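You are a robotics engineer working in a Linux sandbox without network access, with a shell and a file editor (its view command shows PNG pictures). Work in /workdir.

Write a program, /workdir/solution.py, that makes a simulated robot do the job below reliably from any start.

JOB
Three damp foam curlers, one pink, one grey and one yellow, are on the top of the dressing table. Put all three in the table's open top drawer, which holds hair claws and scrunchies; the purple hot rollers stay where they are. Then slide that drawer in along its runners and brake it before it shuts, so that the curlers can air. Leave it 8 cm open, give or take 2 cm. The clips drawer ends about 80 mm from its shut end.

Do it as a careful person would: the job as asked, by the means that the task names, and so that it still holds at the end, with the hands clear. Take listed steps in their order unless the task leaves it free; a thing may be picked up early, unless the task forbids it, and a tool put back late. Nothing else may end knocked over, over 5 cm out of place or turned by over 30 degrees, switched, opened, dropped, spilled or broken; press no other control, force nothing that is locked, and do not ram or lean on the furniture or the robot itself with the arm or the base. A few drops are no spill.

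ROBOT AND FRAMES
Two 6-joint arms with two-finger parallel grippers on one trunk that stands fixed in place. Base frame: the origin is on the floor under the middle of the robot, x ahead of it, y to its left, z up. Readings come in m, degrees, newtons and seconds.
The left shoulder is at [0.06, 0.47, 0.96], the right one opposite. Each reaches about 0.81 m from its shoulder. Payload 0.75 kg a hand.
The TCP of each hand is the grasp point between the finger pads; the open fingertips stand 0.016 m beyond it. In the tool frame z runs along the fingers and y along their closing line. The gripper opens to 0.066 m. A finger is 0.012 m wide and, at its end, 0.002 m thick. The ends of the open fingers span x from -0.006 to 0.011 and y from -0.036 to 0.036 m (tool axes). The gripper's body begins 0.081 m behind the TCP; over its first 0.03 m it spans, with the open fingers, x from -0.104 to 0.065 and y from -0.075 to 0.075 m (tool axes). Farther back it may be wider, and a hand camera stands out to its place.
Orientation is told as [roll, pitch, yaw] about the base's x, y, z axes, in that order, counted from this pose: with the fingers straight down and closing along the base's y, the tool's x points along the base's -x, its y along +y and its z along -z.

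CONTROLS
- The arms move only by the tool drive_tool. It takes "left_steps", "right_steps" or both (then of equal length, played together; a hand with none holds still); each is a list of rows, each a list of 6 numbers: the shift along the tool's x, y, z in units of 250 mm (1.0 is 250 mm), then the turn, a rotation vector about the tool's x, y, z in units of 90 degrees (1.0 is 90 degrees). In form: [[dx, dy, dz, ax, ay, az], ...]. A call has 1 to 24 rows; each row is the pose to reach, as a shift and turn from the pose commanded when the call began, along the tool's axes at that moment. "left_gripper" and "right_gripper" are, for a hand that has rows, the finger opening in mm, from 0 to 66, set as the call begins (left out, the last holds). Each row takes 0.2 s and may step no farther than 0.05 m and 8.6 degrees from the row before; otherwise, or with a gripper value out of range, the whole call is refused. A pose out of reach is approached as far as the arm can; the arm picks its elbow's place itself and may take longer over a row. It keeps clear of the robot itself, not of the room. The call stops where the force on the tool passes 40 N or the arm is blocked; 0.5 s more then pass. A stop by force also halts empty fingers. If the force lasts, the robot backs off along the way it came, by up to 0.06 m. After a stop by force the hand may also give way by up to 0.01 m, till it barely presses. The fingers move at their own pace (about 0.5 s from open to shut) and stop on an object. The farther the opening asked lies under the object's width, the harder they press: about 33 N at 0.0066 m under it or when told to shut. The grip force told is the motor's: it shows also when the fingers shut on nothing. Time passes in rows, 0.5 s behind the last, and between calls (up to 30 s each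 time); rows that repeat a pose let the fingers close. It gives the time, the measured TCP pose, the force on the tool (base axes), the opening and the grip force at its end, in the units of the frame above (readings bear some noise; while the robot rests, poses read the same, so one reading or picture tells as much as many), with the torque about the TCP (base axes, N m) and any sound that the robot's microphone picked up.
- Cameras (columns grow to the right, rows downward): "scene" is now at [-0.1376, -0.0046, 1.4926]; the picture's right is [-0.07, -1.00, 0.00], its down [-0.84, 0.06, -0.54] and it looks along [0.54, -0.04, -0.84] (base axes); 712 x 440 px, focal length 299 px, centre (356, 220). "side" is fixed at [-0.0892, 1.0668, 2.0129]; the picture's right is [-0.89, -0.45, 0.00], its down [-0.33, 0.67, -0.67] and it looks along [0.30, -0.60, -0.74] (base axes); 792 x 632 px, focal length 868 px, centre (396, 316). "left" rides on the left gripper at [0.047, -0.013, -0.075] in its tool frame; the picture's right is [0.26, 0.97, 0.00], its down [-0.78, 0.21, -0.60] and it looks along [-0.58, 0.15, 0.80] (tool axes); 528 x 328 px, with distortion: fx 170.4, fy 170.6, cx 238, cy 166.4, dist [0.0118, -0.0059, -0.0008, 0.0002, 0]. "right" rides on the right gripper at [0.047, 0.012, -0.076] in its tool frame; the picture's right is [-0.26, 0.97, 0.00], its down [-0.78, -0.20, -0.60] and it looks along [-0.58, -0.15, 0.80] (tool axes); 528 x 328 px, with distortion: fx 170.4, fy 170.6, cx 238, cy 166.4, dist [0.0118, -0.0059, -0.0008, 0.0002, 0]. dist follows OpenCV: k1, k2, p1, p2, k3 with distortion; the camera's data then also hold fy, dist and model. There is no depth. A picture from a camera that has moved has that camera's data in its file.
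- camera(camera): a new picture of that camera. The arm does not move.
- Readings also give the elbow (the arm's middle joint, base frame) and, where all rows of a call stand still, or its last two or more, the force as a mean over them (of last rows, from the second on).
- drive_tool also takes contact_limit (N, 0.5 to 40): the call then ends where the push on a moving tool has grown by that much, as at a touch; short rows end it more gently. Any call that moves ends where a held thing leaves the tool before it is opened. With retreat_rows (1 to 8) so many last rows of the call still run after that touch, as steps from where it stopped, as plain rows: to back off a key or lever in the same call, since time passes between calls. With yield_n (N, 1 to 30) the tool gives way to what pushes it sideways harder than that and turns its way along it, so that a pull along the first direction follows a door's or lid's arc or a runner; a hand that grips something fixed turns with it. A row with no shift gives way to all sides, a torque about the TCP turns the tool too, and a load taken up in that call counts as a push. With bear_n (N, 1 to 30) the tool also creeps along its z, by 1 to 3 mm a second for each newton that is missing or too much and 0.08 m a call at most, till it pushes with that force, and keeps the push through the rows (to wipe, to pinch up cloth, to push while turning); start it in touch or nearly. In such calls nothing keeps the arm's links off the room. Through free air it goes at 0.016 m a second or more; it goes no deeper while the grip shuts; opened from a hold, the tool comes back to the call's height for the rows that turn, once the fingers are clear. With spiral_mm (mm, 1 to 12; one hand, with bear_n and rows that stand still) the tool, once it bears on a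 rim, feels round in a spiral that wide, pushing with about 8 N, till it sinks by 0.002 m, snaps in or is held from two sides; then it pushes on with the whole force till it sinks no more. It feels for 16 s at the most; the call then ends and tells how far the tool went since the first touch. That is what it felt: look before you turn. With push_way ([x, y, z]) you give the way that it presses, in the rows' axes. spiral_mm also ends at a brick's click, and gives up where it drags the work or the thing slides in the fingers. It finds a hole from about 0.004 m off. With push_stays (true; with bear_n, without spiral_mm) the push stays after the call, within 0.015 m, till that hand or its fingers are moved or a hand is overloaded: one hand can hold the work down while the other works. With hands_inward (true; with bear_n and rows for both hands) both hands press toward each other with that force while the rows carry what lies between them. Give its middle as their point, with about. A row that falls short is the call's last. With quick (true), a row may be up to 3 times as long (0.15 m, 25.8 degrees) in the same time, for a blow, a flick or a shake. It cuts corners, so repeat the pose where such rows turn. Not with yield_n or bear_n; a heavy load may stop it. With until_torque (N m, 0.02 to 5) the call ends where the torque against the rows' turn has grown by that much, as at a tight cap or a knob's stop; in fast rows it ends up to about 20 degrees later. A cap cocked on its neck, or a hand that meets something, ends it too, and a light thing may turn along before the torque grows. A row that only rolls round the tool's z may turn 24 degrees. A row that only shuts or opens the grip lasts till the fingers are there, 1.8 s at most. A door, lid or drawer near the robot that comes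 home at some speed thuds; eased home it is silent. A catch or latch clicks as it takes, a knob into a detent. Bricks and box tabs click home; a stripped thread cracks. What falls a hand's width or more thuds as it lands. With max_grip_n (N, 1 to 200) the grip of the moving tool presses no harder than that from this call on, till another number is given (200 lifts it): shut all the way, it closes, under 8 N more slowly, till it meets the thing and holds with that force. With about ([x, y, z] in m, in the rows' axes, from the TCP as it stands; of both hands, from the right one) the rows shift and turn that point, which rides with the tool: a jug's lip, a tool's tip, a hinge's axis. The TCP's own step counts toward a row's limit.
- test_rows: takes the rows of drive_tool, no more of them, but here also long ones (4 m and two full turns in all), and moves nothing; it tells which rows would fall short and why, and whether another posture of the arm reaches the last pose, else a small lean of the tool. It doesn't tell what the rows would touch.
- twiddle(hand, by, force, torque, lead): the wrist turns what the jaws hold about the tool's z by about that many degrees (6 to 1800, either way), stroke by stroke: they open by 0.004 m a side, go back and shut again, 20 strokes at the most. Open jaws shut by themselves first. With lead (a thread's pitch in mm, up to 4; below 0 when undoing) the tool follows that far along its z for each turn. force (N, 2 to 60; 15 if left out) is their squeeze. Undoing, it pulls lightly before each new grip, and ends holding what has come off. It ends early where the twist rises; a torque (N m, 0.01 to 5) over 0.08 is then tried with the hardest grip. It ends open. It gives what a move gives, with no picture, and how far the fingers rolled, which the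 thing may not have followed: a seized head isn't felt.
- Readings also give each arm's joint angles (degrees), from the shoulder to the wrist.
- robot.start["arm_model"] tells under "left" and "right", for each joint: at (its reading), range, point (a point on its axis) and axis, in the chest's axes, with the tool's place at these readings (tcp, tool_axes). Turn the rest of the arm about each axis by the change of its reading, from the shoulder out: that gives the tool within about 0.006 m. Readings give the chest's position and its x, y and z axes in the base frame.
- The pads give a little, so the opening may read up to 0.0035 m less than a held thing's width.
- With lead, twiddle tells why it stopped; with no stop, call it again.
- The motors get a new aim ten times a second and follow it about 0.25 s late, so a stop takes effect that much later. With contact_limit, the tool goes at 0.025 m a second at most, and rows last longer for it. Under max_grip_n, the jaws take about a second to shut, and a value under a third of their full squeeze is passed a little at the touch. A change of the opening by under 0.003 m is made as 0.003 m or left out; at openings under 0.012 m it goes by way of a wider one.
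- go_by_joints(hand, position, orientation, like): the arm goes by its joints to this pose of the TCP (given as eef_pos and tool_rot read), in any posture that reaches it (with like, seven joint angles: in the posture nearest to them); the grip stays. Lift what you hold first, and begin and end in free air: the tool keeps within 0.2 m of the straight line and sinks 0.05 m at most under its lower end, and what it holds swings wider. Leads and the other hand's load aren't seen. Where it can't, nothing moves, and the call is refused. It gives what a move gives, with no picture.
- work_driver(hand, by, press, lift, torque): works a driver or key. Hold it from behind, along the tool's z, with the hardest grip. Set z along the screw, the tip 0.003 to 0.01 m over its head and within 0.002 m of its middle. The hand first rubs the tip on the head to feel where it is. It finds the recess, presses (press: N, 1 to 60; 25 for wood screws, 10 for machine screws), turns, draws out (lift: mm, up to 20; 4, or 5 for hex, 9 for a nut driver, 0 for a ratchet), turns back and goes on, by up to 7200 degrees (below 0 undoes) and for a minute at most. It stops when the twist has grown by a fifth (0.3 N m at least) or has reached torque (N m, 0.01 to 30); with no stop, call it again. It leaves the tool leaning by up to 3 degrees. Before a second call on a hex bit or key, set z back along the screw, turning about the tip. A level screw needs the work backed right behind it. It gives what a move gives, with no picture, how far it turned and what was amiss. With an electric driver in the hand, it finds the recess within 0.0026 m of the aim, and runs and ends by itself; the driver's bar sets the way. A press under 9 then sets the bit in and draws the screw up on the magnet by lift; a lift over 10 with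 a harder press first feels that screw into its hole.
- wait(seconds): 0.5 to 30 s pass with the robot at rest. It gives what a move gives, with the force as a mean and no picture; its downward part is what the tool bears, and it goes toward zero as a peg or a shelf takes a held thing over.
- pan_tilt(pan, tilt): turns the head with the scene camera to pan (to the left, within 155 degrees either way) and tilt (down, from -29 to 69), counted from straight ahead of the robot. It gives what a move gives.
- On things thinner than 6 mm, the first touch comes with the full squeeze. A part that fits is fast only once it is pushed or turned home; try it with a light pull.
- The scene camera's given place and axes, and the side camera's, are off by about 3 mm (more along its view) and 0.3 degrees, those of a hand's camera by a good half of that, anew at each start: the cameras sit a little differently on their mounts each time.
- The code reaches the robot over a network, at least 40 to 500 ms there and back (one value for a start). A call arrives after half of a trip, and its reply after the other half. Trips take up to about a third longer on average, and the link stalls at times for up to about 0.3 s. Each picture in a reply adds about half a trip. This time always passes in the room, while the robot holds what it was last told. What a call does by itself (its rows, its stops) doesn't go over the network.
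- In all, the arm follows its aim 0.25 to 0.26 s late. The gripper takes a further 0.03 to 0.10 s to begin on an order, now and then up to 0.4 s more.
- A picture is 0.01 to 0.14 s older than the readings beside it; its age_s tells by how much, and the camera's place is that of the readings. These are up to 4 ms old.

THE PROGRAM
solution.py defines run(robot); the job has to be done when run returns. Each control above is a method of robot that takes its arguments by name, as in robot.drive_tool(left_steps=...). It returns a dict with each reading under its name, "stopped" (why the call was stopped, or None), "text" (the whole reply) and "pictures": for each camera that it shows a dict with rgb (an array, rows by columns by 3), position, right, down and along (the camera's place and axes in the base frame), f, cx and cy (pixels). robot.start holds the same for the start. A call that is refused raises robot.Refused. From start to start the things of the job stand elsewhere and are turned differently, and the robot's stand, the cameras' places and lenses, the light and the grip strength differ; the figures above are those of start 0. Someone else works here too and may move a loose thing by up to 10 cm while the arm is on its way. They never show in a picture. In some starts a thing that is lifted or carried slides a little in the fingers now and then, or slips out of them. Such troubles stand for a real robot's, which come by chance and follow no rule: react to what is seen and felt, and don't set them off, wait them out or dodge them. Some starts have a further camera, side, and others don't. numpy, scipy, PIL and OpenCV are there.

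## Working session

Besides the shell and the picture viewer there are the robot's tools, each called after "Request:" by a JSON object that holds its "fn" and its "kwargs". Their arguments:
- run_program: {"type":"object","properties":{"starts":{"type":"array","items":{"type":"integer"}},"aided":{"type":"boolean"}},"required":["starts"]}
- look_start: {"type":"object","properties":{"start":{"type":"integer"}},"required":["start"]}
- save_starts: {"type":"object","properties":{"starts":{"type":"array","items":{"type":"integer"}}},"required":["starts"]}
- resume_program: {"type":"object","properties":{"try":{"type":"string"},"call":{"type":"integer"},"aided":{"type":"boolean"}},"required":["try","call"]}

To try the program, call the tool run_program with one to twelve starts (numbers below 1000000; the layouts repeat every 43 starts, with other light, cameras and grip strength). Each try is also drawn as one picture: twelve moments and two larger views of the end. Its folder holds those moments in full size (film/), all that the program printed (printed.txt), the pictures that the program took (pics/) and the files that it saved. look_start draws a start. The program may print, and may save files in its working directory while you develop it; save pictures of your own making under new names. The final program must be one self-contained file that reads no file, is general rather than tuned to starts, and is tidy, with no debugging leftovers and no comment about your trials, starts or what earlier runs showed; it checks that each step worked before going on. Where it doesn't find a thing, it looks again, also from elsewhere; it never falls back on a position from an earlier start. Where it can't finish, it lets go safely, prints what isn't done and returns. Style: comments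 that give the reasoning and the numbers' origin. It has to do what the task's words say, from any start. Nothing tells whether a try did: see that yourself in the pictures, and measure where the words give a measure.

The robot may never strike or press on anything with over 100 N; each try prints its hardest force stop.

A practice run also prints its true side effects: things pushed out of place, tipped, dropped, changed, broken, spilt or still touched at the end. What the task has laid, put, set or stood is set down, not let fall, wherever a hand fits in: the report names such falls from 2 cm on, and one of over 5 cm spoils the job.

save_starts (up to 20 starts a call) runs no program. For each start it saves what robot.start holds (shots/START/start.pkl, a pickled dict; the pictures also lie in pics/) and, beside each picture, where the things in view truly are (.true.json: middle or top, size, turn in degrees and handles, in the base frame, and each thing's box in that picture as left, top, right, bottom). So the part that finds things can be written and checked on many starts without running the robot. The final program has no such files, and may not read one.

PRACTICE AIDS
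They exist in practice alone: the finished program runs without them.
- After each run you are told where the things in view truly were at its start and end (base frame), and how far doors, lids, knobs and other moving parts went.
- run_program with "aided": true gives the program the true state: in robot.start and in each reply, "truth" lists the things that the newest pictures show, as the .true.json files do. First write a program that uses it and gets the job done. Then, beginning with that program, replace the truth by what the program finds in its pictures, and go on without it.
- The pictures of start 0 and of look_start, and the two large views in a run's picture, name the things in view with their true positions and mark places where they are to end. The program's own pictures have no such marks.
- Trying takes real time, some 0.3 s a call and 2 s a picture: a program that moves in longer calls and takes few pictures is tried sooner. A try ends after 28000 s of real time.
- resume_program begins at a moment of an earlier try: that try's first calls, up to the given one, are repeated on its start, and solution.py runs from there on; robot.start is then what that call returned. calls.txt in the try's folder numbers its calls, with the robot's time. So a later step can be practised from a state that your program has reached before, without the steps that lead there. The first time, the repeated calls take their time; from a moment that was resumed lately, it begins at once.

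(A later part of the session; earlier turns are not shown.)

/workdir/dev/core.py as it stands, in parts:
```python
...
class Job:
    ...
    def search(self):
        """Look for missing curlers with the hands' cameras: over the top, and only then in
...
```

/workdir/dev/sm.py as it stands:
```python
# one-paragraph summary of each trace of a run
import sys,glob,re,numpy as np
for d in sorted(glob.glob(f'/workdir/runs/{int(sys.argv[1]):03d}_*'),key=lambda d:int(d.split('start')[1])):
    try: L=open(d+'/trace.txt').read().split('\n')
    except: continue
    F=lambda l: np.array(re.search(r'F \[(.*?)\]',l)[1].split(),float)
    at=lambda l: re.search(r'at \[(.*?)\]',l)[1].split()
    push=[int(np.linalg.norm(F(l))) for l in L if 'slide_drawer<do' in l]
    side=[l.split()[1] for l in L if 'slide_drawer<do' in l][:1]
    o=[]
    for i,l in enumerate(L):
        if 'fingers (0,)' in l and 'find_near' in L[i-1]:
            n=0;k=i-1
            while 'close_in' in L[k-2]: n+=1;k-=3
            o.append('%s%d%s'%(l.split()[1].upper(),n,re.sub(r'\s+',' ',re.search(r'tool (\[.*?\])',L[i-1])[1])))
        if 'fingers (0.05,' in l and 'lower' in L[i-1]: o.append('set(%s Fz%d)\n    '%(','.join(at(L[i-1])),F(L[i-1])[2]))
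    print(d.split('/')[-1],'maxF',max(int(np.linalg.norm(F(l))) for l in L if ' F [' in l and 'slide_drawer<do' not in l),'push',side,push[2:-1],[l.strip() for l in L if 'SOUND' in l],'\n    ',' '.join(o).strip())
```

Request:
{"fn": "run_program", "kwargs": {"starts": [79,80,81,86,87,89,93,96,100,101,105,107], "aided": true}}

```text
start 79: the program ran to its end; ended at 354 s after 177 calls; force stops 0; side effects: none; picture: runs/020_start79/film.png
truly, at the start (base frame, m): foam curler middle [0.628, 0.256, 0.891], turned 94.0 degrees; clips drawer top [0.559, -0.129, 0.665], turned -87.0 degrees; foam curler middle [0.622, 0.18, 0.891], turned -78.0 degrees; foam curler middle [0.575, 0.352, 0.891], turned -173.0 degrees; clips drawer middle [0.49, -0.133, 0.699], slid to 0.21 (shut 0.0, open 0.385); hot roller middle [0.544, 0.692, 0.891], turned -87.0 degrees; powder compact lid middle [0.527, 0.821, 0.875], turned to -0.0 degrees (shut 0.0, open 125.0); powder compact middle [0.527, 0.821, 0.866], turned -73.0 degrees; hot roller middle [0.548, 0.622, 0.891], turned -87.0 degrees; hot roller middle [0.552, 0.552, 0.891], turned -87.0 degrees; makeup brush middle [0.544, -0.021, 0.866], turned -87.0 degrees; nail polish cap middle [0.584, -0.197, 0.902], turned -87.0 degrees; nail polish bottle middle [0.584, -0.197, 0.879], turned -87.0 degrees; steamer key middle [0.662, 0.867, 0.922], slid to -0.0 (shut 0.0, open 0.002); scrunchie middle [0.37, -0.065, 0.675], turned -89.0 degrees; hot roller switch middle [0.665, 0.588, 0.897], turned to -8.0 degrees (shut -8.0, open 8.0)
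truly, at the end (base frame, m): 
truly, parts that move: clips drawer slides from 0 (shut) to 385 (open) mm: 210 at the start, 78.8 to 210 on the way, 78.8 at the end; powder compact lid turns from 0 (shut) to 125 (open) degrees: -0 at the start, -0 to -0 on the way, -0 at the end; steamer key slides from 0 (shut) to 2 (open) mm: -0 at the start, -0 to -0 on the way, -0 at the end; hot roller switch turns from -8 (shut) to 8 (open) degrees: -8 at the start, -8 to -8 on the way, -8 at the end; hair claw jaw turns from 0 (shut) to 42 (open) degrees: -0 at the start, -0 to -0 on the way, -0 at the end; battery cover turns from 0 (shut) to 100 (open) degrees: -0 at the start, -0 to -0 on the way, -0 at the end; mirror light key slides from 0 (shut) to 2 (open) mm: -0 at the start, -0 to -0 on the way, -0 at the end; makeup mirror head turns from 0 (shut) to 40 (open) degrees: 0 at the start, 0 to 0 on the way, 0 at the end
Done: the curlers are in the drawer, 79 mm open.

start 80: the program ran to its end; ended at 287 s after 175 calls; force stops 0; side effects: none; picture: runs/020_start80/film.png
truly, at the start (base frame, m): foam curler middle [0.656, 0.259, 0.891], turned -141.0 degrees; clips drawer top [0.559, -0.122, 0.665], turned -84.0 degrees; foam curler middle [0.507, 0.333, 0.891], turned 176.0 degrees; foam curler middle [0.609, 0.182, 0.891], turned -76.0 degrees; clips drawer middle [0.491, -0.129, 0.699], slid to 0.21 (shut 0.0, open 0.385); makeup brush middle [0.539, -0.015, 0.866], turned -84.0 degrees; hot roller middle [0.508, 0.697, 0.891], turned -84.0 degrees; hot roller middle [0.515, 0.628, 0.891], turned -84.0 degrees; nail polish cap middle [0.587, -0.189, 0.902], turned -84.0 degrees; nail polish bottle middle [0.587, -0.189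, 0.879], turned -84.0 degrees; hot roller middle [0.522, 0.558, 0.891], turned -84.0 degrees; powder compact lid middle [0.486, 0.826, 0.875], turned to -0.0 degrees (shut 0.0, open 125.0); powder compact middle [0.486, 0.826, 0.866], turned -70.0 degrees; scrunchie middle [0.367, -0.066, 0.675], turned -86.0 degrees; hair claw jaw middle [0.332, 0.02, 0.68], turned to -0.0 degrees (shut 0.0, open 42.0); hair claw middle [0.35, 0.021, 0.688], turned -89.0 degrees
truly, at the end (base frame, m): foam curler middle [0.556, -0.12, 0.696], turned 120.0 degrees; foam curler middle [0.563, -0.168, 0.696], turned -145.0 degrees; foam curler middle [0.55, -0.078, 0.696], turned -135.0 degrees; clips drawer middle [0.617, -0.116, 0.699], slid to 0.0837 (shut 0.0, open 0.385); hot roller middle [0.515, 0.628, 0.891], turned -84.0 degrees; hot roller middle [0.522, 0.558, 0.891], turned -84.0 degrees; hot roller middle [0.508, 0.697, 0.891], turned -84.0 degrees; rechargeable battery middle [0.505, 0.425, 0.867], turned -84.0 degrees; powder compact lid middle [0.486, 0.826, 0.875], turned to -0.0 degrees (shut 0.0, open 125.0); powder compact middle [0.486, 0.826, 0.866], turned -70.0 degrees; lipstick cap middle [0.595, 0.435, 0.911], turned -84.0 degrees; hairbrush middle [0.603, -0.59, 0.88], turned -81.0 degrees; hot roller switch middle [0.633, 0.599, 0.897], turned to -8.0 degrees (shut -8.0, open 8.0)
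truly, parts that move: clips drawer slides from 0 (shut) to 385 (open) mm: 210 at the start, 83.7 to 210 on the way, 83.7 at the end; powder compact lid turns from 0 (shut) to 125 (open) degrees: -0 at the start, -0 to -0 on the way, -0 at the end; hair claw jaw turns from 0 (shut) to 42 (open) degrees: -0 at the start, -0 to -0 on the way, -0 at the end; hot roller switch turns from -8 (shut) to 8 (open) degrees: -8 at the start, -8 to -8 on the way, -8 at the end; mirror light key slides from 0 (shut) to 2 (open) mm: -0 at the start, -0 to -0 on the way, -0 at the end; battery cover turns from 0 (shut) to 100 (open) degrees: -0 at the start, -0 to -0 on the way, -0 at the end; hair dryer switch slides from 0 (shut) to 16 (open) mm: -0 at the start, -0 to -0 on the way, -0 at the end; makeup mirror head turns from 0 (shut) to 40 (open) degrees: 0 at the start, 0 to 0 on the way, 0 at the end
Done: the curlers are in the drawer, 83 mm open.

start 81: the program ran to its end; ended at 378 s after 203 calls; force stops 0; side effects: none; picture: runs/020_start81/film.png
truly, at the start (base frame, m): foam curler middle [0.7, 0.217, 0.891], turned 132.0 degrees; clips drawer top [0.549, -0.176, 0.665], turned -96.0 degrees; foam curler middle [0.675, 0.3, 0.891], turned -105.0 degrees; foam curler middle [0.562, 0.169, 0.891], turned 82.0 degrees; clips drawer middle [0.481, -0.169, 0.699], slid to 0.21 (shut 0.0, open 0.385); makeup brush middle [0.551, -0.067, 0.866], turned -96.0 degrees; nail polish cap middle [0.562, -0.248, 0.902], turned -96.0 degrees; nail polish bottle middle [0.562, -0.248, 0.879], turned -96.0 degrees; hot roller middle [0.663, 0.637, 0.891], turned -96.0 degrees; powder compact lid middle [0.667, 0.767, 0.875], turned to -0.0 degrees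 (shut 0.0, open 125.0); powder compact middle [0.667, 0.767, 0.866], turned -82.0 degrees; hot roller middle [0.656, 0.567, 0.891], turned -96.0 degrees; scrunchie middle [0.372, -0.083, 0.675], turned -98.0 degrees; hair claw jaw middle [0.355, 0.009, 0.68], turned to -0.0 degrees (shut 0.0, open 42.0); hair claw middle [0.372, 0.006, 0.688], turned -100.0 degrees; scrunchie middle [0.36, -0.184, 0.675], turned -92.0 degrees
truly, at the end (base frame, m): foam curler middle [0.556, -0.18, 0.696], turned -109.0 degrees; foam curler middle [0.549, -0.232, 0.696], turned 70.0 degrees; foam curler middle [0.556, -0.138, 0.696], turned -118.0 degrees; clips drawer middle [0.612, -0.182, 0.699], slid to 0.0781 (shut 0.0, open 0.385); hairbrush middle [0.498, -0.643, 0.88], turned -93.0 degrees; wax warmer dial middle [0.598, -0.702, 0.904], turned to 0.0 degrees (shut 0.0, open 180.0)
truly, parts that move: clips drawer slides from 0 (shut) to 385 (open) mm: 210 at the start, 78.1 to 210 on the way, 78.1 at the end; powder compact lid turns from 0 (shut) to 125 (open) degrees: -0 at the start, -0 to -0 on the way, -0 at the end; hair claw jaw turns from 0 (shut) to 42 (open) degrees: -0 at the start, -0 to -0 on the way, -0 at the end; hair claw jaw turns from 0 (shut) to 42 (open) degrees: -0 at the start, -0 to -0 on the way, -0 at the end; hair claw jaw turns from 0 (shut) to 42 (open) degrees: -0 at the start, -0 to -0 on the way, -0 at the end; hair claw jaw turns from 0 (shut) to 42 (open) degrees: -0 at the start, -0 to -0 on the way, -0 at the end; wax warmer dial turns from 0 (shut) to 180 (open) degrees: 0 at the start, 0 to 0 on the way, 0 at the end; battery cover turns from 0 (shut) to 100 (open) degrees: -0 at the start, -0 to -0 on the way, -0 at the end
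Trying again: the grey curler is not before the left hand.
Done: the curlers are in the drawer, 77 mm open.

start 86: the program ran to its end; ended at 341 s after 176 calls; force stops 0; side effects: none; picture: runs/020_start86/film.png
truly, at the start (base frame, m): foam curler middle [0.529, 0.144, 0.891], turned 130.0 degrees; clips drawer top [0.577, -0.116, 0.665], turned -84.0 degrees; foam curler middle [0.625, 0.296, 0.891], turned 101.0 degrees; foam curler middle [0.649, 0.192, 0.891], turned -91.0 degrees; clips drawer middle [0.509, -0.123, 0.699], slid to 0.21 (shut 0.0, open 0.385); makeup brush middle [0.557, -0.009, 0.866], turned -84.0 degrees; nail polish cap middle [0.606, -0.183, 0.902], turned -84.0 degrees; rechargeable battery middle [0.521, 0.431, 0.867], turned -84.0 degrees; nail polish bottle middle [0.606, -0.183, 0.879], turned -84.0 degrees; scrunchie middle [0.385, -0.061, 0.675], turned -86.0 degrees; hair claw jaw middle [0.349, 0.025, 0.68], turned to -0.0 degrees (shut 0.0, open 42.0); scrunchie middle [0.394, -0.163, 0.675], turned -81.0 degrees; hair claw middle [0.368, 0.026, 0.688], turned -88.0 degrees; lipstick cap middle [0.61, 0.441, 0.911], turned -84.0 degrees; hair claw jaw middle [0.408, 0.03, 0.68], turned to -0.0 degrees (shut 0.0, open 42.0); hair claw middle [0.426, 0.033, 0.688], turned -82.0 degrees
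truly, at the end (base frame, m): foam curler middle [0.574, -0.068, 0.696], turned 72.0 degrees; foam curler middle [0.583, -0.126, 0.696], turned -112.0 degrees; foam curler middle [0.59, -0.17, 0.696], turned 68.0 degrees; clips drawer middle [0.641, -0.109, 0.699], slid to 0.0775 (shut 0.0, open 0.385); hot roller middle [0.53, 0.633, 0.891], turned -84.0 degrees; hot roller middle [0.537, 0.564, 0.891], turned -84.0 degrees; hot roller middle [0.522, 0.703, 0.891], turned -84.0 degrees; rechargeable battery middle [0.521, 0.431, 0.867], turned -84.0 degrees; powder compact lid middle [0.499, 0.831, 0.875], turned to -0.0 degrees (shut 0.0, open 125.0); powder compact middle [0.499, 0.831, 0.866], turned -70.0 degrees; lipstick cap middle [0.61, 0.441, 0.911], turned -84.0 degrees; hairbrush middle [0.624, -0.583, 0.88], turned -81.0 degrees
truly, parts that move: clips drawer slides from 0 (shut) to 385 (open) mm: 210 at the start, 77.5 to 210 on the way, 77.5 at the end; hair claw jaw turns from 0 (shut) to 42 (open) degrees: -0 at the start, -0 to -0 on the way, -0 at the end; hair claw jaw turns from 0 (shut) to 42 (open) degrees: -0 at the start, -0 to -0 on the way, -0 at the end; powder compact lid turns from 0 (shut) to 125 (open) degrees: -0 at the start, -0 to -0 on the way, -0 at the end; hair claw jaw turns from 0 (shut) to 42 (open) degrees: -0 at the start, -0 to -0 on the way, -0 at the end; hair dryer switch slides from 0 (shut) to 16 (open) mm: -0 at the start, -0 to -0 on the way, -0 at the end; mirror light key slides from 0 (shut) to 2 (open) mm: -0 at the start, -0 to -0 on the way, -0 at the end; battery cover turns from 0 (shut) to 100 (open) degrees: -0 at the start, -0 to -0 on the way, -0 at the end
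Done: the curlers are in the drawer, 78 mm open.

start 87: the program ran to its end; ended at 245 s after 147 calls; force stops 0; side effects: none; picture: runs/020_start87/film.png
truly, at the start (base frame, m): foam curler middle [0.788, 0.313, 0.891], turned 134.0 degrees; clips drawer top [0.587, 0.032, 0.665], turned -95.0 degrees; foam curler middle [0.631, 0.392, 0.891], turned -4.0 degrees; foam curler middle [0.668, 0.455, 0.891], turned -90.0 degrees; clips drawer middle [0.519, 0.038, 0.699], slid to 0.21 (shut 0.0, open 0.385); nail polish cap middle [0.602, -0.04, 0.902], turned -95.0 degrees; nail polish bottle middle [0.602, -0.04, 0.879], turned -95.0 degrees; makeup brush middle [0.588, 0.141, 0.866], turned -95.0 degrees; hair claw jaw middle [0.408, -0.091, 0.68], turned to -0.0 degrees (shut 0.0, open 42.0); scrunchie middle [0.398, 0.021, 0.675], turned -92.0 degrees; hair claw middle [0.426, -0.095, 0.688], turned -103.0 degrees; scrunchie middle [0.409, 0.122, 0.675], turned -97.0 degrees; hair claw jaw middle [0.391, 0.214, 0.68], turned to -0.0 degrees (shut 0.0, open 42.0); hair claw middle [0.409, 0.211, 0.688], turned -99.0 degrees
truly, at the end (base frame, m): foam curler middle [0.588, -0.028, 0.696], turned -148.0 degrees; foam curler middle [0.579, 0.069, 0.696], turned -118.0 degrees; foam curler middle [0.589, 0.021, 0.696], turned -169.0 degrees; clips drawer middle [0.646, 0.027, 0.699], slid to 0.083 (shut 0.0, open 0.385); hairbrush middle [0.543, -0.436, 0.88], turned -92.0 degrees
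truly, parts that move: clips drawer slides from 0 (shut) to 385 (open) mm: 210 at the start, 83 to 215.8 on the way, 83 at the end; hair claw jaw turns from 0 (shut) to 42 (open) degrees: -0 at the start, -0 to -0 on the way, -0 at the end; hair claw jaw turns from 0 (shut) to 42 (open) degrees: -0 at the start, -0 to -0 on the way, -0 at the end; hair claw jaw turns from 0 (shut) to 42 (open) degrees: -0 at the start, -0 to -0 on the way, -0 at the end; battery cover turns from 0 (shut) to 100 (open) degrees: -0 at the start, -0 to -0 on the way, -0 at the end; mirror light key slides from 0 (shut) to 2 (open) mm: -0 at the start, -0 to -0 on the way, -0 at the end; makeup mirror head turns from 0 (shut) to 40 (open) degrees: 0 at the start, 0 to 0 on the way, 0 at the end; hair dryer switch slides from 0 (shut) to 16 (open) mm: -0 at the start, -0 to -0 on the way, -0 at the end
Done: the curlers are in the drawer, 82 mm open.

start 89: the program ran to its end; ended at 389 s after 194 calls; force stops 0; side effects: none; picture: runs/020_start89/film.png
truly, at the start (base frame, m): foam curler middle [0.559, 0.237, 0.891], turned -116.0 degrees; clips drawer top [0.545, -0.188, 0.665], turned -90.0 degrees; foam curler middle [0.527, 0.154, 0.891], turned 81.0 degrees; foam curler middle [0.684, 0.156, 0.891], turned -91.0 degrees; clips drawer middle [0.477, -0.188, 0.699], slid to 0.21 (shut 0.0, open 0.385); hot roller middle [0.574, 0.632, 0.891], turned -90.0 degrees; powder compact lid middle [0.563, 0.762, 0.875], turned to -0.0 degrees (shut 0.0, open 125.0); powder compact middle [0.563, 0.762, 0.866], turned -76.0 degrees; hot roller middle [0.574, 0.562, 0.891], turned -90.0 degrees; makeup brush middle [0.536, -0.079, 0.866], turned -90.0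 degrees; hot roller middle [0.574, 0.492, 0.891], turned -90.0 degrees; nail polish cap middle [0.566, -0.258, 0.902], turned -90.0 degrees; nail polish bottle middle [0.566, -0.258, 0.879], turned -90.0 degrees; steamer key middle [0.701, 0.801, 0.922], slid to -0.0 (shut 0.0, open 0.002); hair claw jaw middle [0.333, -0.024, 0.68], turned to -0.0 degrees (shut 0.0, open 42.0); scrunchie middle [0.36, -0.114, 0.675], turned -92.0 degrees
truly, at the end (base frame, m): foam curler middle [0.545, -0.195, 0.696], turned 95.0 degrees; foam curler middle [0.542, -0.15, 0.696], turned -67.0 degrees; foam curler middle [0.545, -0.238, 0.696], turned 67.0 degrees; clips drawer middle [0.603, -0.187, 0.699], slid to 0.0837 (shut 0.0, open 0.385); hairbrush middle [0.544, -0.657, 0.88], turned -87.0 degrees; hot roller middle [0.574, 0.632, 0.891], turned -90.0 degrees; hot roller middle [0.574, 0.562, 0.891], turned -90.0 degrees; hot roller middle [0.574, 0.492, 0.891], turned -90.0 degrees; powder compact lid middle [0.563, 0.762, 0.875], turned to -0.0 degrees (shut 0.0, open 125.0); powder compact middle [0.563, 0.762, 0.866], turned -76.0 degrees
truly, parts that move: clips drawer slides from 0 (shut) to 385 (open) mm: 210 at the start, 83.7 to 210 on the way, 83.7 at the end; powder compact lid turns from 0 (shut) to 125 (open) degrees: -0 at the start, -0 to -0 on the way, -0 at the end; steamer key slides from 0 (shut) to 2 (open) mm: -0 at the start, -0 to -0 on the way, -0 at the end; hair claw jaw turns from 0 (shut) to 42 (open) degrees: -0 at the start, -0 to -0 on the way, -0 at the end; hair claw jaw turns from 0 (shut) to 42 (open) degrees: -0 at the start, -0 to -0 on the way, -0 at the end; hair claw jaw turns from 0 (shut) to 42 (open) degrees: -0 at the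 start, -0 to -0 on the way, -0 at the end; battery cover turns from 0 (shut) to 100 (open) degrees: -0 at the start, -0 to -0 on the way, -0 at the end; mirror light key slides from 0 (shut) to 2 (open) mm: -0 at the start, -0 to -0 on the way, -0 at the end
Done: the curlers are in the drawer, 82 mm open.

start 93: the program ran to its end; ended at 313 s after 185 calls; force stops 0; side effects: none; picture: runs/020_start93/film.png
truly, at the start (base frame, m): foam curler middle [0.658, 0.235, 0.891], turned -97.0 degrees; clips drawer top [0.612, -0.096, 0.665], turned -85.0 degrees; foam curler middle [0.55, 0.246, 0.891], turned 101.0 degrees; foam curler middle [0.726, 0.42, 0.891], turned 179.0 degrees; clips drawer middle [0.544, -0.103, 0.699], slid to 0.21 (shut 0.0, open 0.385); hot roller middle [0.566, 0.723, 0.891], turned -85.0 degrees; powder compact lid middle [0.543, 0.852, 0.875], turned to -0.0 degrees (shut 0.0, open 125.0); powder compact middle [0.543, 0.852, 0.866], turned -71.0 degrees; hot roller middle [0.572, 0.653, 0.891], turned -85.0 degrees; hot roller middle [0.579, 0.584, 0.891], turned -85.0 degrees; makeup brush middle [0.593, 0.011, 0.866], turned -85.0 degrees; nail polish cap middle [0.64, -0.164, 0.902], turned -85.0 degrees; nail polish bottle middle [0.64, -0.164, 0.879], turned -85.0 degrees; scrunchie middle [0.421, -0.04, 0.675], turned -87.0 degrees; scrunchie middle [0.429, -0.141, 0.675], turned -81.0 degrees; steamer key middle [0.677, 0.902, 0.922], slid to -0.0 (shut 0.0, open 0.002)
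truly, at the end (base frame, m): foam curler middle [0.622, -0.109, 0.696], turned 67.0 degrees; foam curler middle [0.617, -0.063, 0.696], turned -132.0 degrees; foam curler middle [0.626, -0.155, 0.696], turned -144.0 degrees; clips drawer middle [0.671, -0.091, 0.699], slid to 0.0831 (shut 0.0, open 0.385); hot roller middle [0.572, 0.653, 0.891], turned -85.0 degrees; hot roller middle [0.579, 0.584, 0.891], turned -85.0 degrees; hot roller middle [0.566, 0.723, 0.891], turned -85.0 degrees; rechargeable battery middle [0.561, 0.451, 0.867], turned -85.0 degrees
truly, parts that move: clips drawer slides from 0 (shut) to 385 (open) mm: 210 at the start, 83.1 to 210 on the way, 83.1 at the end; powder compact lid turns from 0 (shut) to 125 (open) degrees: -0 at the start, -0 to -0 on the way, -0 at the end; steamer key slides from 0 (shut) to 2 (open) mm: -0 at the start, -0 to -0 on the way, -0 at the end; hair claw jaw turns from 0 (shut) to 42 (open) degrees: -0 at the start, -0 to -0 on the way, -0 at the end; battery cover turns from 0 (shut) to 100 (open) degrees: -0 at the start, -0 to -0 on the way, -0 at the end; mirror light key slides from 0 (shut) to 2 (open) mm: -0 at the start, -0 to -0 on the way, -0 at the end; makeup mirror head turns from 0 (shut) to 40 (open) degrees: 0 at the start, 0 to 0 on the way, 0 at the end; hair claw jaw turns from 0 (shut) to 42 (open) degrees: -0 at the start, -0 to -0 on the way, -0 at the end
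Done: the curlers are in the drawer, 83 mm open.

start 96: the program ran to its end; ended at 193 s after 134 calls; force stops 0; side effects: none; picture: runs/020_start96/film.png
truly, at the start (base frame, m): foam curler middle [0.423, 0.471, 0.891], turned -65.0 degrees; clips drawer top [0.555, 0.271, 0.665], turned -52.0 degrees; foam curler middle [0.334, 0.624, 0.891], turned 131.0 degrees; foam curler middle [0.393, 0.73, 0.891], turned 48.0 degrees; clips drawer middle [0.501, 0.229, 0.699], slid to 0.21 (shut 0.0, open 0.385); makeup brush middle [0.481, 0.351, 0.866], turned -52.0 degrees; hair dryer middle [0.635, 0.497, 0.885], turned 118.0 degrees; hair dryer switch middle [0.666, 0.453, 0.911], slid to -0.0 (shut 0.0, open 0.016); nail polish cap middle [0.615, 0.229, 0.902], turned -52.0 degrees; nail polish bottle middle [0.615, 0.229, 0.879], turned -52.0 degrees; lipstick cap middle [0.287, 0.76, 0.911], turned -52.0 degrees; mirror light key middle [0.512, 0.748, 0.878], slid to -0.0 (shut 0.0, open 0.002); rechargeable battery middle [0.216, 0.704, 0.867], turned -52.0 degrees; makeup mirror head middle [0.525, 0.832, 1.06], turned to 0.0 degrees (shut 0.0, open 40.0); lipstick middle [0.287, 0.76, 0.875], turned -52.0 degrees; battery cover middle [0.467, 0.787, 0.894], turned to -0.0 degrees (shut 0.0, open 100.0)
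truly, at the end (base frame, m): foam curler middle [0.536, 0.3, 0.696], turned -121.0 degrees; foam curler middle [0.576, 0.243, 0.68], turned 31.0 degrees; foam curler middle [0.493, 0.35, 0.68], turned -146.0 degrees; clips drawer middle [0.607, 0.312, 0.699], slid to 0.076 (shut 0.0, open 0.385); lipstick cap middle [0.287, 0.76, 0.911], turned -52.0 degrees; rechargeable battery middle [0.216, 0.704, 0.867], turned -52.0 degrees; lipstick middle [0.287, 0.76, 0.875], turned -52.0 degrees; hot roller middle [0.16, 0.825, 0.891], turned -52.0 degrees; makeup mirror head middle [0.525, 0.832, 1.06], turned to 0.0 degrees (shut 0.0, open 40.0); battery cover middle [0.467, 0.787, 0.894], turned to -0.0 degrees (shut 0.0, open 100.0); mirror light key middle [0.512, 0.748, 0.878], slid to -0.0 (shut 0.0, open 0.002); hot roller middle [0.116, 0.88, 0.891], turned -52.0 degrees; hot roller switch middle [0.231, 0.92, 0.897], turned to -8.0 degrees (shut -8.0, open 8.0); lighted makeup mirror middle [0.5, 0.813, 0.945], turned -52.0 degrees; hot roller lid middle [0.273, 1.003, 0.955], turned to -0.0 degrees (shut 0.0, open 105.0); makeup brush middle [0.481, 0.351, 0.866], turned -52.0 degrees
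truly, parts that move: clips drawer slides from 0 (shut) to 385 (open) mm: 210 at the start, 76 to 210.5 on the way, 76 at the end; hair dryer switch slides from 0 (shut) to 16 (open) mm: -0 at the start, -0 to -0 on the way, -0 at the end; mirror light key slides from 0 (shut) to 2 (open) mm: -0 at the start, -0 to -0 on the way, -0 at the end; makeup mirror head turns from 0 (shut) to 40 (open) degrees: 0 at the start, 0 to 0 on the way, 0 at the end; battery cover turns from 0 (shut) to 100 (open) degrees: -0 at the start, -0 to -0 on the way, -0 at the end; hot roller switch turns from -8 (shut) to 8 (open) degrees: -8 at the start, -8 to -8 on the way, -8 at the end; hot roller lid turns from 0 (shut) to 105 (open) degrees: -0 at the start, -0 to -0 on the way, -0 at the end; hair claw jaw turns from 0 (shut) to 42 (open) degrees: -0 at the start, -0 to -0 on the way, -0 at the end
Done: the curlers are in the drawer, 76 mm open.

start 100: the program ran to its end; ended at 287 s after 176 calls; force stops 1, the hardest at 40 N; side effects: none; picture: runs/020_start100/film.png
truly, at the start (base frame, m): foam curler middle [0.732, 0.324, 0.891], turned -69.0 degrees; clips drawer top [0.636, -0.029, 0.665], turned -86.0 degrees; foam curler middle [0.628, 0.266, 0.891], turned 174.0 degrees; foam curler middle [0.663, 0.329, 0.891], turned -92.0 degrees; clips drawer middle [0.568, -0.034, 0.699], slid to 0.21 (shut 0.0, open 0.385); rechargeable battery middle [0.601, 0.52, 0.867], turned -86.0 degrees; lipstick cap middle [0.691, 0.526, 0.911], turned -86.0 degrees; makeup brush middle [0.62, 0.079, 0.866], turned -86.0 degrees; lipstick middle [0.691, 0.526, 0.875], turned -86.0 degrees; hot roller middle [0.622, 0.652, 0.891], turned -86.0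 degrees; nail polish cap middle [0.662, -0.097, 0.902], turned -86.0 degrees; nail polish bottle middle [0.662, -0.097, 0.879], turned -86.0 degrees; hair claw jaw middle [0.414, 0.121, 0.68], turned to -0.0 degrees (shut 0.0, open 42.0); hair claw middle [0.432, 0.12, 0.688], turned -91.0 degrees; hair claw jaw middle [0.473, 0.124, 0.68], turned to -0.0 degrees (shut 0.0, open 42.0); hair claw middle [0.491, 0.125, 0.688], turned -85.0 degrees
truly, at the end (base frame, m): foam curler middle [0.626, -0.037, 0.696], turned 79.0 degrees; foam curler middle [0.625, 0.008, 0.696], turned 106.0 degrees; foam curler middle [0.622, 0.059, 0.68], turned -179.0 degrees; clips drawer middle [0.692, -0.025, 0.699], slid to 0.0857 (shut 0.0, open 0.385); hot roller middle [0.622, 0.652, 0.891], turned -86.0 degrees; rechargeable battery middle [0.601, 0.52, 0.867], turned -86.0 degrees
truly, parts that move: clips drawer slides from 0 (shut) to 385 (open) mm: 210 at the start, 85.7 to 210.5 on the way, 85.7 at the end; hair claw jaw turns from 0 (shut) to 42 (open) degrees: -0 at the start, -0 to -0 on the way, -0 at the end; hair claw jaw turns from 0 (shut) to 42 (open) degrees: -0 at the start, -0 to -0 on the way, -0 at the end; hair dryer switch slides from 0 (shut) to 16 (open) mm: -0 at the start, -0 to -0 on the way, -0 at the end; mirror light key slides from 0 (shut) to 2 (open) mm: -0 at the start, -0 to -0 on the way, -0 at the end; battery cover turns from 0 (shut) to 100 (open) degrees: -0 at the start, -0 to -0 on the way, -0 at the end; hair claw jaw turns from 0 (shut) to 42 (open) degrees: -0 at the start, -0 to -0 on the way, -0 at the end; hair claw jaw turns from 0 (shut) to 42 (open) degrees: -0 at the start, -0 to -0 on the way, -0 at the end
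Trying again: the yellow curler is not before the left hand.
Trying again: the left arm was stopped in row 4 (left hand): the force on the tool passed its limit at 40 N (the readings are from after the stop); the commanded pose is now the measured one.
Done: the curlers are in the drawer, 84 mm open.

start 101: the program ran to its end; ended at 373 s after 185 calls; force stops 0; side effects: none; picture: runs/020_start101/film.png
truly, at the start (base frame, m): foam curler middle [0.549, 0.211, 0.891], turned -76.0 degrees; clips drawer top [0.602, -0.129, 0.665], turned -85.0 degrees; foam curler middle [0.609, 0.237, 0.891], turned -4.0 degrees; foam curler middle [0.752, 0.216, 0.891], turned 2.0 degrees; clips drawer middle [0.534, -0.134, 0.699], slid to 0.21 (shut 0.0, open 0.385); hot roller middle [0.567, 0.691, 0.891], turned -85.0 degrees; powder compact lid middle [0.547, 0.82, 0.875], turned to -0.0 degrees (shut 0.0, open 125.0); powder compact middle [0.547, 0.82, 0.866], turned -71.0 degrees; hot roller middle [0.573, 0.621, 0.891], turned -85.0 degrees; hot roller middle [0.578, 0.552, 0.891], turned -85.0 degrees; steamer key middle [0.681, 0.869, 0.922], slid to -0.0 (shut 0.0, open 0.002); makeup brush middle [0.584, -0.021, 0.866], turned -85.0 degrees; hot roller switch middle [0.69, 0.591, 0.897], turned to -8.0 degrees (shut -8.0, open 8.0); nail polish cap middle [0.628, -0.197, 0.902], turned -85.0 degrees; rechargeable battery middle [0.559, 0.419, 0.867], turned -85.0 degrees; nail polish bottle middle [0.628, -0.197, 0.879], turned -85.0 degrees
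truly, at the end (base frame, m): foam curler middle [0.608, -0.11, 0.696], turned 70.0 degrees; foam curler middle [0.606, -0.166, 0.696], turned -12.0 degrees; foam curler middle [0.599, -0.024, 0.696], turned -10.0 degrees; clips drawer middle [0.66, -0.124, 0.699], slid to 0.0832 (shut 0.0, open 0.385); hot roller middle [0.573, 0.621, 0.891], turned -85.0 degrees; hot roller middle [0.567, 0.691, 0.891], turned -85.0 degrees; hot roller middle [0.578, 0.552, 0.891], turned -85.0 degrees; rechargeable battery middle [0.559, 0.419, 0.867], turned -85.0 degrees; powder compact lid middle [0.547, 0.82, 0.875], turned to -0.0 degrees (shut 0.0, open 125.0); powder compact middle [0.547, 0.82, 0.866], turned -71.0 degrees
truly, parts that move: clips drawer slides from 0 (shut) to 385 (open) mm: 210 at the start, 83.2 to 210 on the way, 83.2 at the end; powder compact lid turns from 0 (shut) to 125 (open) degrees: -0 at the start, -0 to -0 on the way, -0 at the end; steamer key slides from 0 (shut) to 2 (open) mm: -0 at the start, -0 to -0 on the way, -0 at the end; hot roller switch turns from -8 (shut) to 8 (open) degrees: -8 at the start, -8 to -8 on the way, -8 at the end; battery cover turns from 0 (shut) to 100 (open) degrees: -0 at the start, -0 to -0 on the way, -0 at the end; mirror light key slides from 0 (shut) to 2 (open) mm: -0 at the start, -0 to -0 on the way, -0 at the end; hair claw jaw turns from 0 (shut) to 42 (open) degrees: -0 at the start, -0 to -0 on the way, -0 at the end; hair claw jaw turns from 0 (shut) to 42 (open) degrees: -0 at the start, -0 to -0 on the way, -0 at the end
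Done: the curlers are in the drawer, 83 mm open.

start 105: the program ran to its end; ended at 328 s after 180 calls; force stops 0; side effects: none; picture: runs/020_start105/film.png
truly, at the start (base frame, m): foam curler middle [0.592, 0.129, 0.891], turned -9.0 degrees; clips drawer top [0.578, -0.11, 0.665], turned -87.0 degrees; foam curler middle [0.551, 0.308, 0.891], turned -179.0 degrees; foam curler middle [0.676, 0.33, 0.891], turned 1.0 degrees; clips drawer middle [0.509, -0.114, 0.699], slid to 0.21 (shut 0.0, open 0.385); makeup brush middle [0.563, -0.002, 0.866], turned -87.0 degrees; nail polish cap middle [0.602, -0.179, 0.902], turned -87.0 degrees; nail polish bottle middle [0.602, -0.179, 0.879], turned -87.0 degrees; hair claw jaw middle [0.358, 0.043, 0.68], turned to -0.0 degrees (shut 0.0, open 42.0); scrunchie middle [0.389, -0.045, 0.675], turned -89.0 degrees; scrunchie middle [0.392, -0.147, 0.675], turned -84.0 degrees; hair claw middle [0.376, 0.043, 0.688], turned -92.0 degrees; hair claw jaw middle [0.417, 0.045, 0.68], turned to -0.0 degrees (shut 0.0, open 42.0); hair claw middle [0.435, 0.046, 0.688], turned -86.0 degrees; hair claw jaw middle [0.417, -0.257, 0.68], turned to -0.0 degrees (shut 0.0, open 42.0)
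truly, at the end (base frame, m): foam curler middle [0.578, -0.116, 0.696], turned -19.0 degrees; foam curler middle [0.57, -0.07, 0.696], turned 116.0 degrees; foam curler middle [0.582, -0.164, 0.696], turned 12.0 degrees; clips drawer middle [0.636, -0.107, 0.699], slid to 0.083 (shut 0.0, open 0.385); hot roller middle [0.571, 0.64, 0.891], turned -87.0 degrees; hot roller middle [0.575, 0.571, 0.891], turned -87.0 degrees; hot roller middle [0.568, 0.71, 0.891], turned -87.0 degrees; rechargeable battery middle [0.551, 0.439, 0.867], turned -87.0 degrees; hairbrush middle [0.598, -0.58, 0.88], turned -84.0 degrees
truly, parts that move: clips drawer slides from 0 (shut) to 385 (open) mm: 210 at the start, 83 to 210 on the way, 83 at the end; hair claw jaw turns from 0 (shut) to 42 (open) degrees: -0 at the start, -0 to -0 on the way, -0 at the end; hair claw jaw turns from 0 (shut) to 42 (open) degrees: -0 at the start, -0 to -0 on the way, -0 at the end; hair claw jaw turns from 0 (shut) to 42 (open) degrees: -0 at the start, -0 to -0 on the way, -0 at the end; hair claw jaw turns from 0 (shut) to 42 (open) degrees: -0 at the start, -0 to -0 on the way, -0 at the end; battery cover turns from 0 (shut) to 100 (open) degrees: -0 at the start, -0 to -0 on the way, -0 at the end; mirror light key slides from 0 (shut) to 2 (open) mm: -0 at the start, -0 to -0 on the way, -0 at the end; hot roller switch turns from -8 (shut) to 8 (open) degrees: -8 at the start, -8 to -8 on the way, -8 at the end
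Trying again: the pink curler is not before the left hand.
Done: the curlers are in the drawer, 83 mm open.

start 107: the program ran to its end; ended at 232 s after 126 calls; force stops 0; side effects: none; picture: runs/020_start107/film.png
truly, at the start (base frame, m): foam curler middle [0.533, 0.342, 0.891], turned -26.0 degrees; clips drawer top [0.619, 0.167, 0.665], turned -52.0 degrees; foam curler middle [0.414, 0.486, 0.891], turned 130.0 degrees; foam curler middle [0.578, 0.552, 0.891], turned 30.0 degrees; clips drawer middle [0.565, 0.125, 0.699], slid to 0.21 (shut 0.0, open 0.385); lipstick cap middle [0.352, 0.656, 0.911], turned -52.0 degrees; rechargeable battery middle [0.281, 0.6, 0.867], turned -52.0 degrees; lipstick middle [0.352, 0.656, 0.875], turned -52.0 degrees; makeup brush middle [0.545, 0.247, 0.866], turned -52.0 degrees; makeup mirror head middle [0.59, 0.728, 1.06], turned to 0.0 degrees (shut 0.0, open 40.0); battery cover middle [0.531, 0.682, 0.894], turned to -0.0 degrees (shut 0.0, open 100.0); hot roller middle [0.224, 0.721, 0.891], turned -52.0 degrees; hair dryer middle [0.699, 0.393, 0.885], turned 117.0 degrees; mirror light key middle [0.577, 0.644, 0.878], slid to -0.0 (shut 0.0, open 0.002); lighted makeup mirror middle [0.565, 0.708, 0.945], turned -52.0 degrees; hair dryer switch middle [0.73, 0.348, 0.911], slid to -0.0 (shut 0.0, open 0.016)
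truly, at the end (base frame, m): foam curler middle [0.665, 0.129, 0.696], turned -71.0 degrees; foam curler middle [0.607, 0.203, 0.696], turned 63.0 degrees; foam curler middle [0.636, 0.167, 0.696], turned -27.0 degrees; clips drawer middle [0.671, 0.208, 0.699], slid to 0.0756 (shut 0.0, open 0.385); lipstick cap middle [0.352, 0.656, 0.911], turned -52.0 degrees; rechargeable battery middle [0.281, 0.6, 0.867], turned -52.0 degrees; hot roller middle [0.224, 0.721, 0.891], turned -52.0 degrees; lipstick middle [0.352, 0.656, 0.875], turned -52.0 degrees; hot roller middle [0.181, 0.777, 0.891], turned -52.0 degrees; hot roller switch middle [0.296, 0.816, 0.897], turned to -8.0 degrees (shut -8.0, open 8.0); hot roller middle [0.138, 0.832, 0.891], turned -52.0 degrees; hot roller lid middle [0.338, 0.899, 0.955], turned to -0.0 degrees (shut 0.0, open 105.0); makeup mirror head middle [0.59, 0.728, 1.06], turned to 0.0 degrees (shut 0.0, open 40.0); battery cover middle [0.531, 0.682, 0.894], turned to -0.0 degrees (shut 0.0, open 100.0); hot roller case middle [0.323, 0.887, 0.89], turned -52.0 degrees; mirror light key middle [0.577, 0.644, 0.878], slid to -0.0 (shut 0.0, open 0.002)
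truly, parts that move: clips drawer slides from 0 (shut) to 385 (open) mm: 210 at the start, 75.6 to 210 on the way, 75.6 at the end; makeup mirror head turns from 0 (shut) to 40 (open) degrees: 0 at the start, 0 to 0 on the way, 0 at the end; battery cover turns from 0 (shut) to 100 (open) degrees: -0 at the start, -0 to -0 on the way, -0 at the end; mirror light key slides from 0 (shut) to 2 (open) mm: -0 at the start, -0 to -0 on the way, -0 at the end; hair dryer switch slides from 0 (shut) to 16 (open) mm: -0 at the start, -0 to -0 on the way, -0 at the end; hot roller switch turns from -8 (shut) to 8 (open) degrees: -8 at the start, -8 to -8 on the way, -8 at the end; hot roller lid turns from 0 (shut) to 105 (open) degrees: -0 at the start, -0 to -0 on the way, -0 at the end; hair claw jaw turns from 0 (shut) to 42 (open) degrees: -0 at the start, -0 to -0 on the way, -0 at the end
Done: the curlers are in the drawer, 75 mm open.
```

```bash
cd /workdir && python3 dev/sm.py 20 | cut -c1-200; for s in 81 105; do echo == $s; grep -B9 -A1 -m1 "l fingers (0.0[56]*,)" <(awk '/find_near None|close_in|find_near|find_resting|fingers|approach/' runs/020_start$s/trace.txt) | cut -c1-160 | head -0; done
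```

```text
020_start79 maxF 23 push ['r'] [15, 14, 9, 14, 10, 15, 25, 6, 17, 8, 10, 4, 16, 23] [] 
     L3[10.3 0.4 11. ] set(-74,35,712 Fz8)
     L3[ 9.7 0.6 10.7] R3[ 2.1 -0.2 14.9] set(-70,-6,711 Fz10)
     L3[12.5 0.8 9.2] R3[ 2.6 0.5 13.5] set(-75,-48,711 Fz8)
020_start80 maxF 24 push ['r'] [11, 12, 8, 16, 8, 25, 23, 11, 13, 16, 17, 1, 11] [] 
     L3[ 8.9 -1.5 10.3] set(-74,38,707 Fz8)
     L3[10. 1.2 10.9] R3[ 3.5 -1. 11.8] set(-72,-3,707 Fz8)
     L3[ 9.4 1.3 12.9] R3[ 3.2 -0.8 14. ] set(-73,-46,707 Fz8)
020_start81 maxF 34 push ['r'] [13, 12, 10, 14, 14, 25, 9, 18, 7, 15, 26] [] 
     L3[11.5 0.6 11.3] R3[ 1.8 -3. 16.5] set(-71,31,713 Fz7)
     L3[15.7 1.4 3.6] R4[-0.1 -0.5 12.6] set(-71,-11,711 Fz8)
     L3[10. 1.5 10.7] R3[ 0.7 -2.5 15.5] set(-69,-55,712 Fz12)
020_start86 maxF 24 push ['r'] [13, 16, 9, 14, 13, 22, 29, 8, 6, 16, 3, 3, 18, 12] [] 
     L3[ 9. 1.4 11.9] set(-77,37,712 Fz11)
     L3[ 8.7 -1. 11.5] R3[ 1.5 -1.3 14.3] set(-73,-6,710 Fz12)
     L3[10.2 -0.1 9.9] R3[ 1.5 0.1 14.1] set(-70,-50,710 Fz6)
020_start87 maxF 28 push ['l'] [11, 11, 9, 18, 8, 21, 21, 24, 9, 7] [] 
     L3[ 8.2 -3.4 10.6] set(-72,49,713 Fz15)
     L3[ 9.1 -2.5 11.8] set(-77,-11,711 Fz8)
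     L3[16.4 -2.8 5.3] R3[ 4. -0.5 15.4] set(-75,-45,711 Fz6)
020_start89 maxF 30 push ['r'] [14, 17, 10, 9, 15, 16, 24, 7, 11, 7, 5, 12, 19] [] 
     L3[ 9.1 -2. 11.6] R3[ 1. -2.2 17.8] set(-72,32,713 Fz10)
     L3[ 9.4 0.3 12.2] R3[ 3.7 0. 13.7] set(-68,-6,711 Fz6)
     L3[11.3 -0.3 10.6] R3[ 2.3 -1.4 14.1] set(-71,-45,709 Fz9)
020_start93 maxF 31 push ['r'] [17, 20, 6, 5, 14, 18, 22] [] 
     L3[9.4 1.4 9.8] R3[ 1. 0.6 14.9] set(-71,32,708 Fz8)
     L3[ 8. 0.6 11.4] R3[ 2.4 -0. 14. ] set(-72,-9,708 Fz7)
     L3[14.8 2.4 4.6] R3[ 1.2 2.4 14.9] set(-72,-58,710 Fz6)
020_start96 maxF 25 push ['l'] [10, 13, 16, 20, 10, 17, 7, 20, 11, 20, 17] [] 
     L3[ 4.6 0.6 11.6] set(-73,16,710 Fz7)
     L3[13.7 -3.4 5.8] set(-69,-52,695 Fz8)
     L3[12.2 -0.1 7.8] set(-69,79,689 Fz11)
020_start100 maxF 31 push ['r'] [18, 24, 10, 14, 22, 21, 22, 22, 14, 27, 27] [] 
     L3[10. 0. 13.3] set(-69,29,715 Fz15)
     L3[ 9.7 1.3 10.7] set(-69,93,709 Fz11)
     L3[10.5 -0.3 10.6] L2[-5.2 -6.4 65.5] R3[ 8.9 1.7 10.7] set(-69,0,711 Fz10)
020_start101 maxF 30 push ['r'] [9, 12, 8, 16, 11, 14, 25] [] 
     L3[10.5 0. 9.2] R3[3.7 2.2 9.9] set(-71,34,706 Fz8)
     L3[10.3 -1. 11. ] R3[ 2.2 3.1 13.6] set(-76,-27,708 Fz7)
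     L3[14.1 0.6 6.4] R3[ 2.6 3.1 12.2] set(-71,113,707 Fz7)
020_start105 maxF 25 push ['r'] [18, 20, 8, 8, 20, 28, 15, 12, 16, 15, 20] [] 
     L3[ 7.7 1.2 11.3] set(-74,35,711 Fz8)
     L3[10.4 -0.1 10.9] R3[ 1.2 -1.9 15.1] set(-71,-11,711 Fz8)
     L3[10.3 0.2 9.8] R3[ 1.7 0.9 14.9] set(-72,-54,710 Fz9)
020_start107 maxF 27 push ['l'] [15, 12, 24, 26, 13, 19, 6, 27, 15, 26, 20] [] 
     L3[ 4.7 -1.5 12.2] set(-70,14,709 Fz10)
     L3[ 7.7 -1.1 10.4] set(-71,-33,707 Fz7)
     L3[ 8.5 0.1 12.8] set(-74,-76,712 Fz8)
== 81
== 105
```

```bash
cd /workdir && python3 - <<'EOF'
import re
for s in (81,100,105):
    L=[l.rstrip() for l in open(f'runs/020_start{s}/trace.txt') if 'plan_grasp None' not in l]
    for i,l in enumerate(L):
        if 'find_near' in l and re.search(r'fingers \(0\.0\d+,\)',L[i+1]) and 'close_in' in L[i-2]:
            print('==',s); print('\n'.join(x[:150] for x in L[i-8:i+2]))
        if 'passed its limit' in l:
            print('== stop',s); print('\n'.join(x[:150] for x in L[i-9:i+12]))
EOF
```

```text
== 81
15.7 l approach<pick at [  -3  366 1016] err [5.6 0.3 0.2] 1deg F [-12   8  -3] op 0.066 q [31 16 80 -1 53  1]
16.9 l approach<pick at [  3 361 990] err [-6.2 -1.8 -3.8] 1deg F [ 1 -1  6] op 0.066 q [31 18 84  0 46  0]
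  [pic 2 left]
     find_resting pink [196.4 407.2 870.4] tilt 90 m 0.94 tool [-70.9 123.2 183. ] [-59.5  48.9] vs true [ 23.2  -2.2 -20.6] tilt 0
     find_resting grey [ 47.3 342.3 887.2] tilt 3 m 0.98 tool [ 11.7   0.7 113. ] [32.2 -3.1] vs true [ 6.3 -3.9 -3.8] tilt 0
     find_resting yellow [138.7 484.8 888.9] tilt 2 m 0.97 tool [ -6.7 168.7 123.8] [29.1 -1.1] vs true [-1.4 -2.2 -2.1] tilt 0
19.2 l close_in<pick at [ 21 355 945] err [5.3 0.3 2.4] 0deg F [-15   8   0] op 0.066 q [30 24 82  0 43  0]
  [pic 3 left]
     find_near grey [ 93.  265.8 892.5] tilt 4 m 0.95 tool [-63.4 -50.1  96.5] [31.4 -4.3] vs true [ 4.1 -1.5  1.5] tilt 0
20.6 l fingers (0.066,) 0.066 0.066 0.1
== 100
16.0 l approach<pick at [  27  290 1024] err [-0.3  2.  -4.7] 1deg F [-19  10  -6] op 0.0661 q [ 29  23  68 -21  64  43]
17.1 l approach<pick at [ 33 283 992] err [-6.8 -5.8 -6.3] 1deg F [ 2 -2  7] op 0.0661 q [ 29  25  72 -21  58  46]
  [pic 2 left]
     find_resting pink [192.8 339.8 891.7] tilt 2 m 0.97 tool [-89.4  39.2 171.1] [30.3 -1.1] vs true [ 4.2 -6.6  0.7] tilt 0
     find_resting grey [120.3 348.1 892. ] tilt 1 m 0.97 tool [-28.6  55.5 134.2] [31.  -0.7] vs true [ 0.3 -7.3  1. ] tilt 0
     find_resting yellow [ 80.  286.9 894. ] tilt 2 m 0.97 tool [ 10.9  -0.8 108.8] [29.9 -1.4] vs true [-1.5 -7.7  3. ] tilt 0
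19.2 l close_in<pick at [ 48 289 949] err [7.6 5.8 3.5] 1deg F [-19   9  -1] op 0.0661 q [ 27  30  71 -21  56  46]
  [pic 3 left]
     find_near None
20.3 l fingers (0.066,) 0.0661 0.0661 0.0
== stop 100
59.7 l lower<stow at [-72  32 787] err [1.7 0.3 0. ] 0deg F [ 3 -5  5] op 0.0203 q [ 45  53  61  11  38 -51]
61.1 l lower<stow at [-73  34 765] err [ 3.9 -0.8  0.4] 1deg F [-9 10  5] op 0.0203 q [ 45  55  61  11  36 -51]
62.6 l lower<stow at [-73  33 742] err [ 3.1 -1.2  1.3] 1deg F [-17  18   6] op 0.0203 q [ 45  58  60  12  35 -52]
64.1 l lower<stow at [-72  30 721] err [-1.6  0.5 -0.7] 0deg F [-16  17   8] op 0.0203 q [ 45  61  59  13  32 -53]
65.2 l lower<stow at [-69  29 716] err [-3.7  4.5 -3.6] 1deg F [-14  15  12] op 0.0203 q [ 45  62  58  13  31 -53]
66.2 l lower<stow at [-69  29 715] err [-3.6  4.4 -3.4] 1deg F [-14  18  14] op 0.0203 q [ 45  62  58  13  31 -53]
67.3 l lower<stow at [-69  29 715] err [-3.2  4.1 -3.1] 1deg F [-12  14  14] op 0.0203 q [ 45  62  58  13  32 -53]
68.2 l lower<stow at [-69  29 715] err [-3.   4.2 -3.1] 1deg F [ 2  4 15] op 0.0203 q [ 45  62  58  13  32 -53]
70.1 l fingers (0.05,) 0.0497 0.0661 0.2
71.3 l stow<deliver at [-64  37 713] err [31.9 -5.5 53.4] 5deg F [-15  14   6] op 0.0497 q [ 45  61  63  14  26 -52] row 4 (left hand): the force on t
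73.4 l rise<park at [-66  39 893] err [13.8 -8.6 21. ] 2deg F [-1  1 -9] op 0.0497 q [ 44  43  58   8  49 -45]
78.7 l park<survey at [-275  651 1126] err [9.  2.7 3.1] 4deg F [ -7  -6 -11] op 0.0497 q [-38 -22  99   4 102 -37]
  [pic 10 scene] [0.2105]
     find_table (array([563. , -32.6]), 3.2, 0.208)
     find_resting pink [181.1 345.1 890.9] tilt 0 m 0.86 vs true [-7.7 -1.9 -0.1] tilt 0
     find_resting grey [112.7 353.9 890.9] tilt 0 m 0.93 vs true [-7.4 -2.  -0.1] tilt 0
     plan_grasp left pink pitch 30 swing -0 open 0.066 score 10.7
     plan_grasp left grey pitch 30 swing 0 open 0.066 score 30.0
84.0 l approach<pick at [  70  371 1015] err [4.2 4.3 3. ] 2deg F [-20   5  -4] op 0.0497 q [13 23 71  0 57  0]
85.1 l approach<pick at [ 76 366 993] err [-8.6  2.  -5.7] 1deg F [3 0 7] op 0.0497 q [13 23 75  0 49  0]
  [pic 11 left] [0.2105]
== 105
71.2 l approach<pick at [  53  267 1017] err [ 4.5  5.  -0.1] 1deg F [-17  11  -4] op 0.0498 q [32 27 64  0 59  0]
72.4 l approach<pick at [ 55 258 988] err [-5.2 -1.  -2.3] 1deg F [2 0 6] op 0.0498 q [32 28 68  0 52  0]
  [pic 8 left]
     find_resting pink [ 90.  234.7 889.4] tilt 1 m 0.97 tool [ 14.5   0.3 106.4] [29.9 -0.7] vs true [ 2.7 -1.8 -1.6] tilt 0
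     find_resting grey [181.6 433.7 889.4] tilt 1 m 0.98 tool [ 50.1 215.5  86.1] [31.  -1.6] vs true [ 0.1  0.6 -1.6] tilt 0
74.7 l fingers (0.066,) 0.0657 0.0661 0.0
76.0 l close_in<pick at [ 65 251 947] err [ 5.3 -0.5  2. ] 1deg F [-16  11  -1] op 0.0657 q [32 33 68  0 49  0]
  [pic 9 left]
     find_near None
77.3 l fingers (0.066,) 0.0657 0.0661 0.1
```

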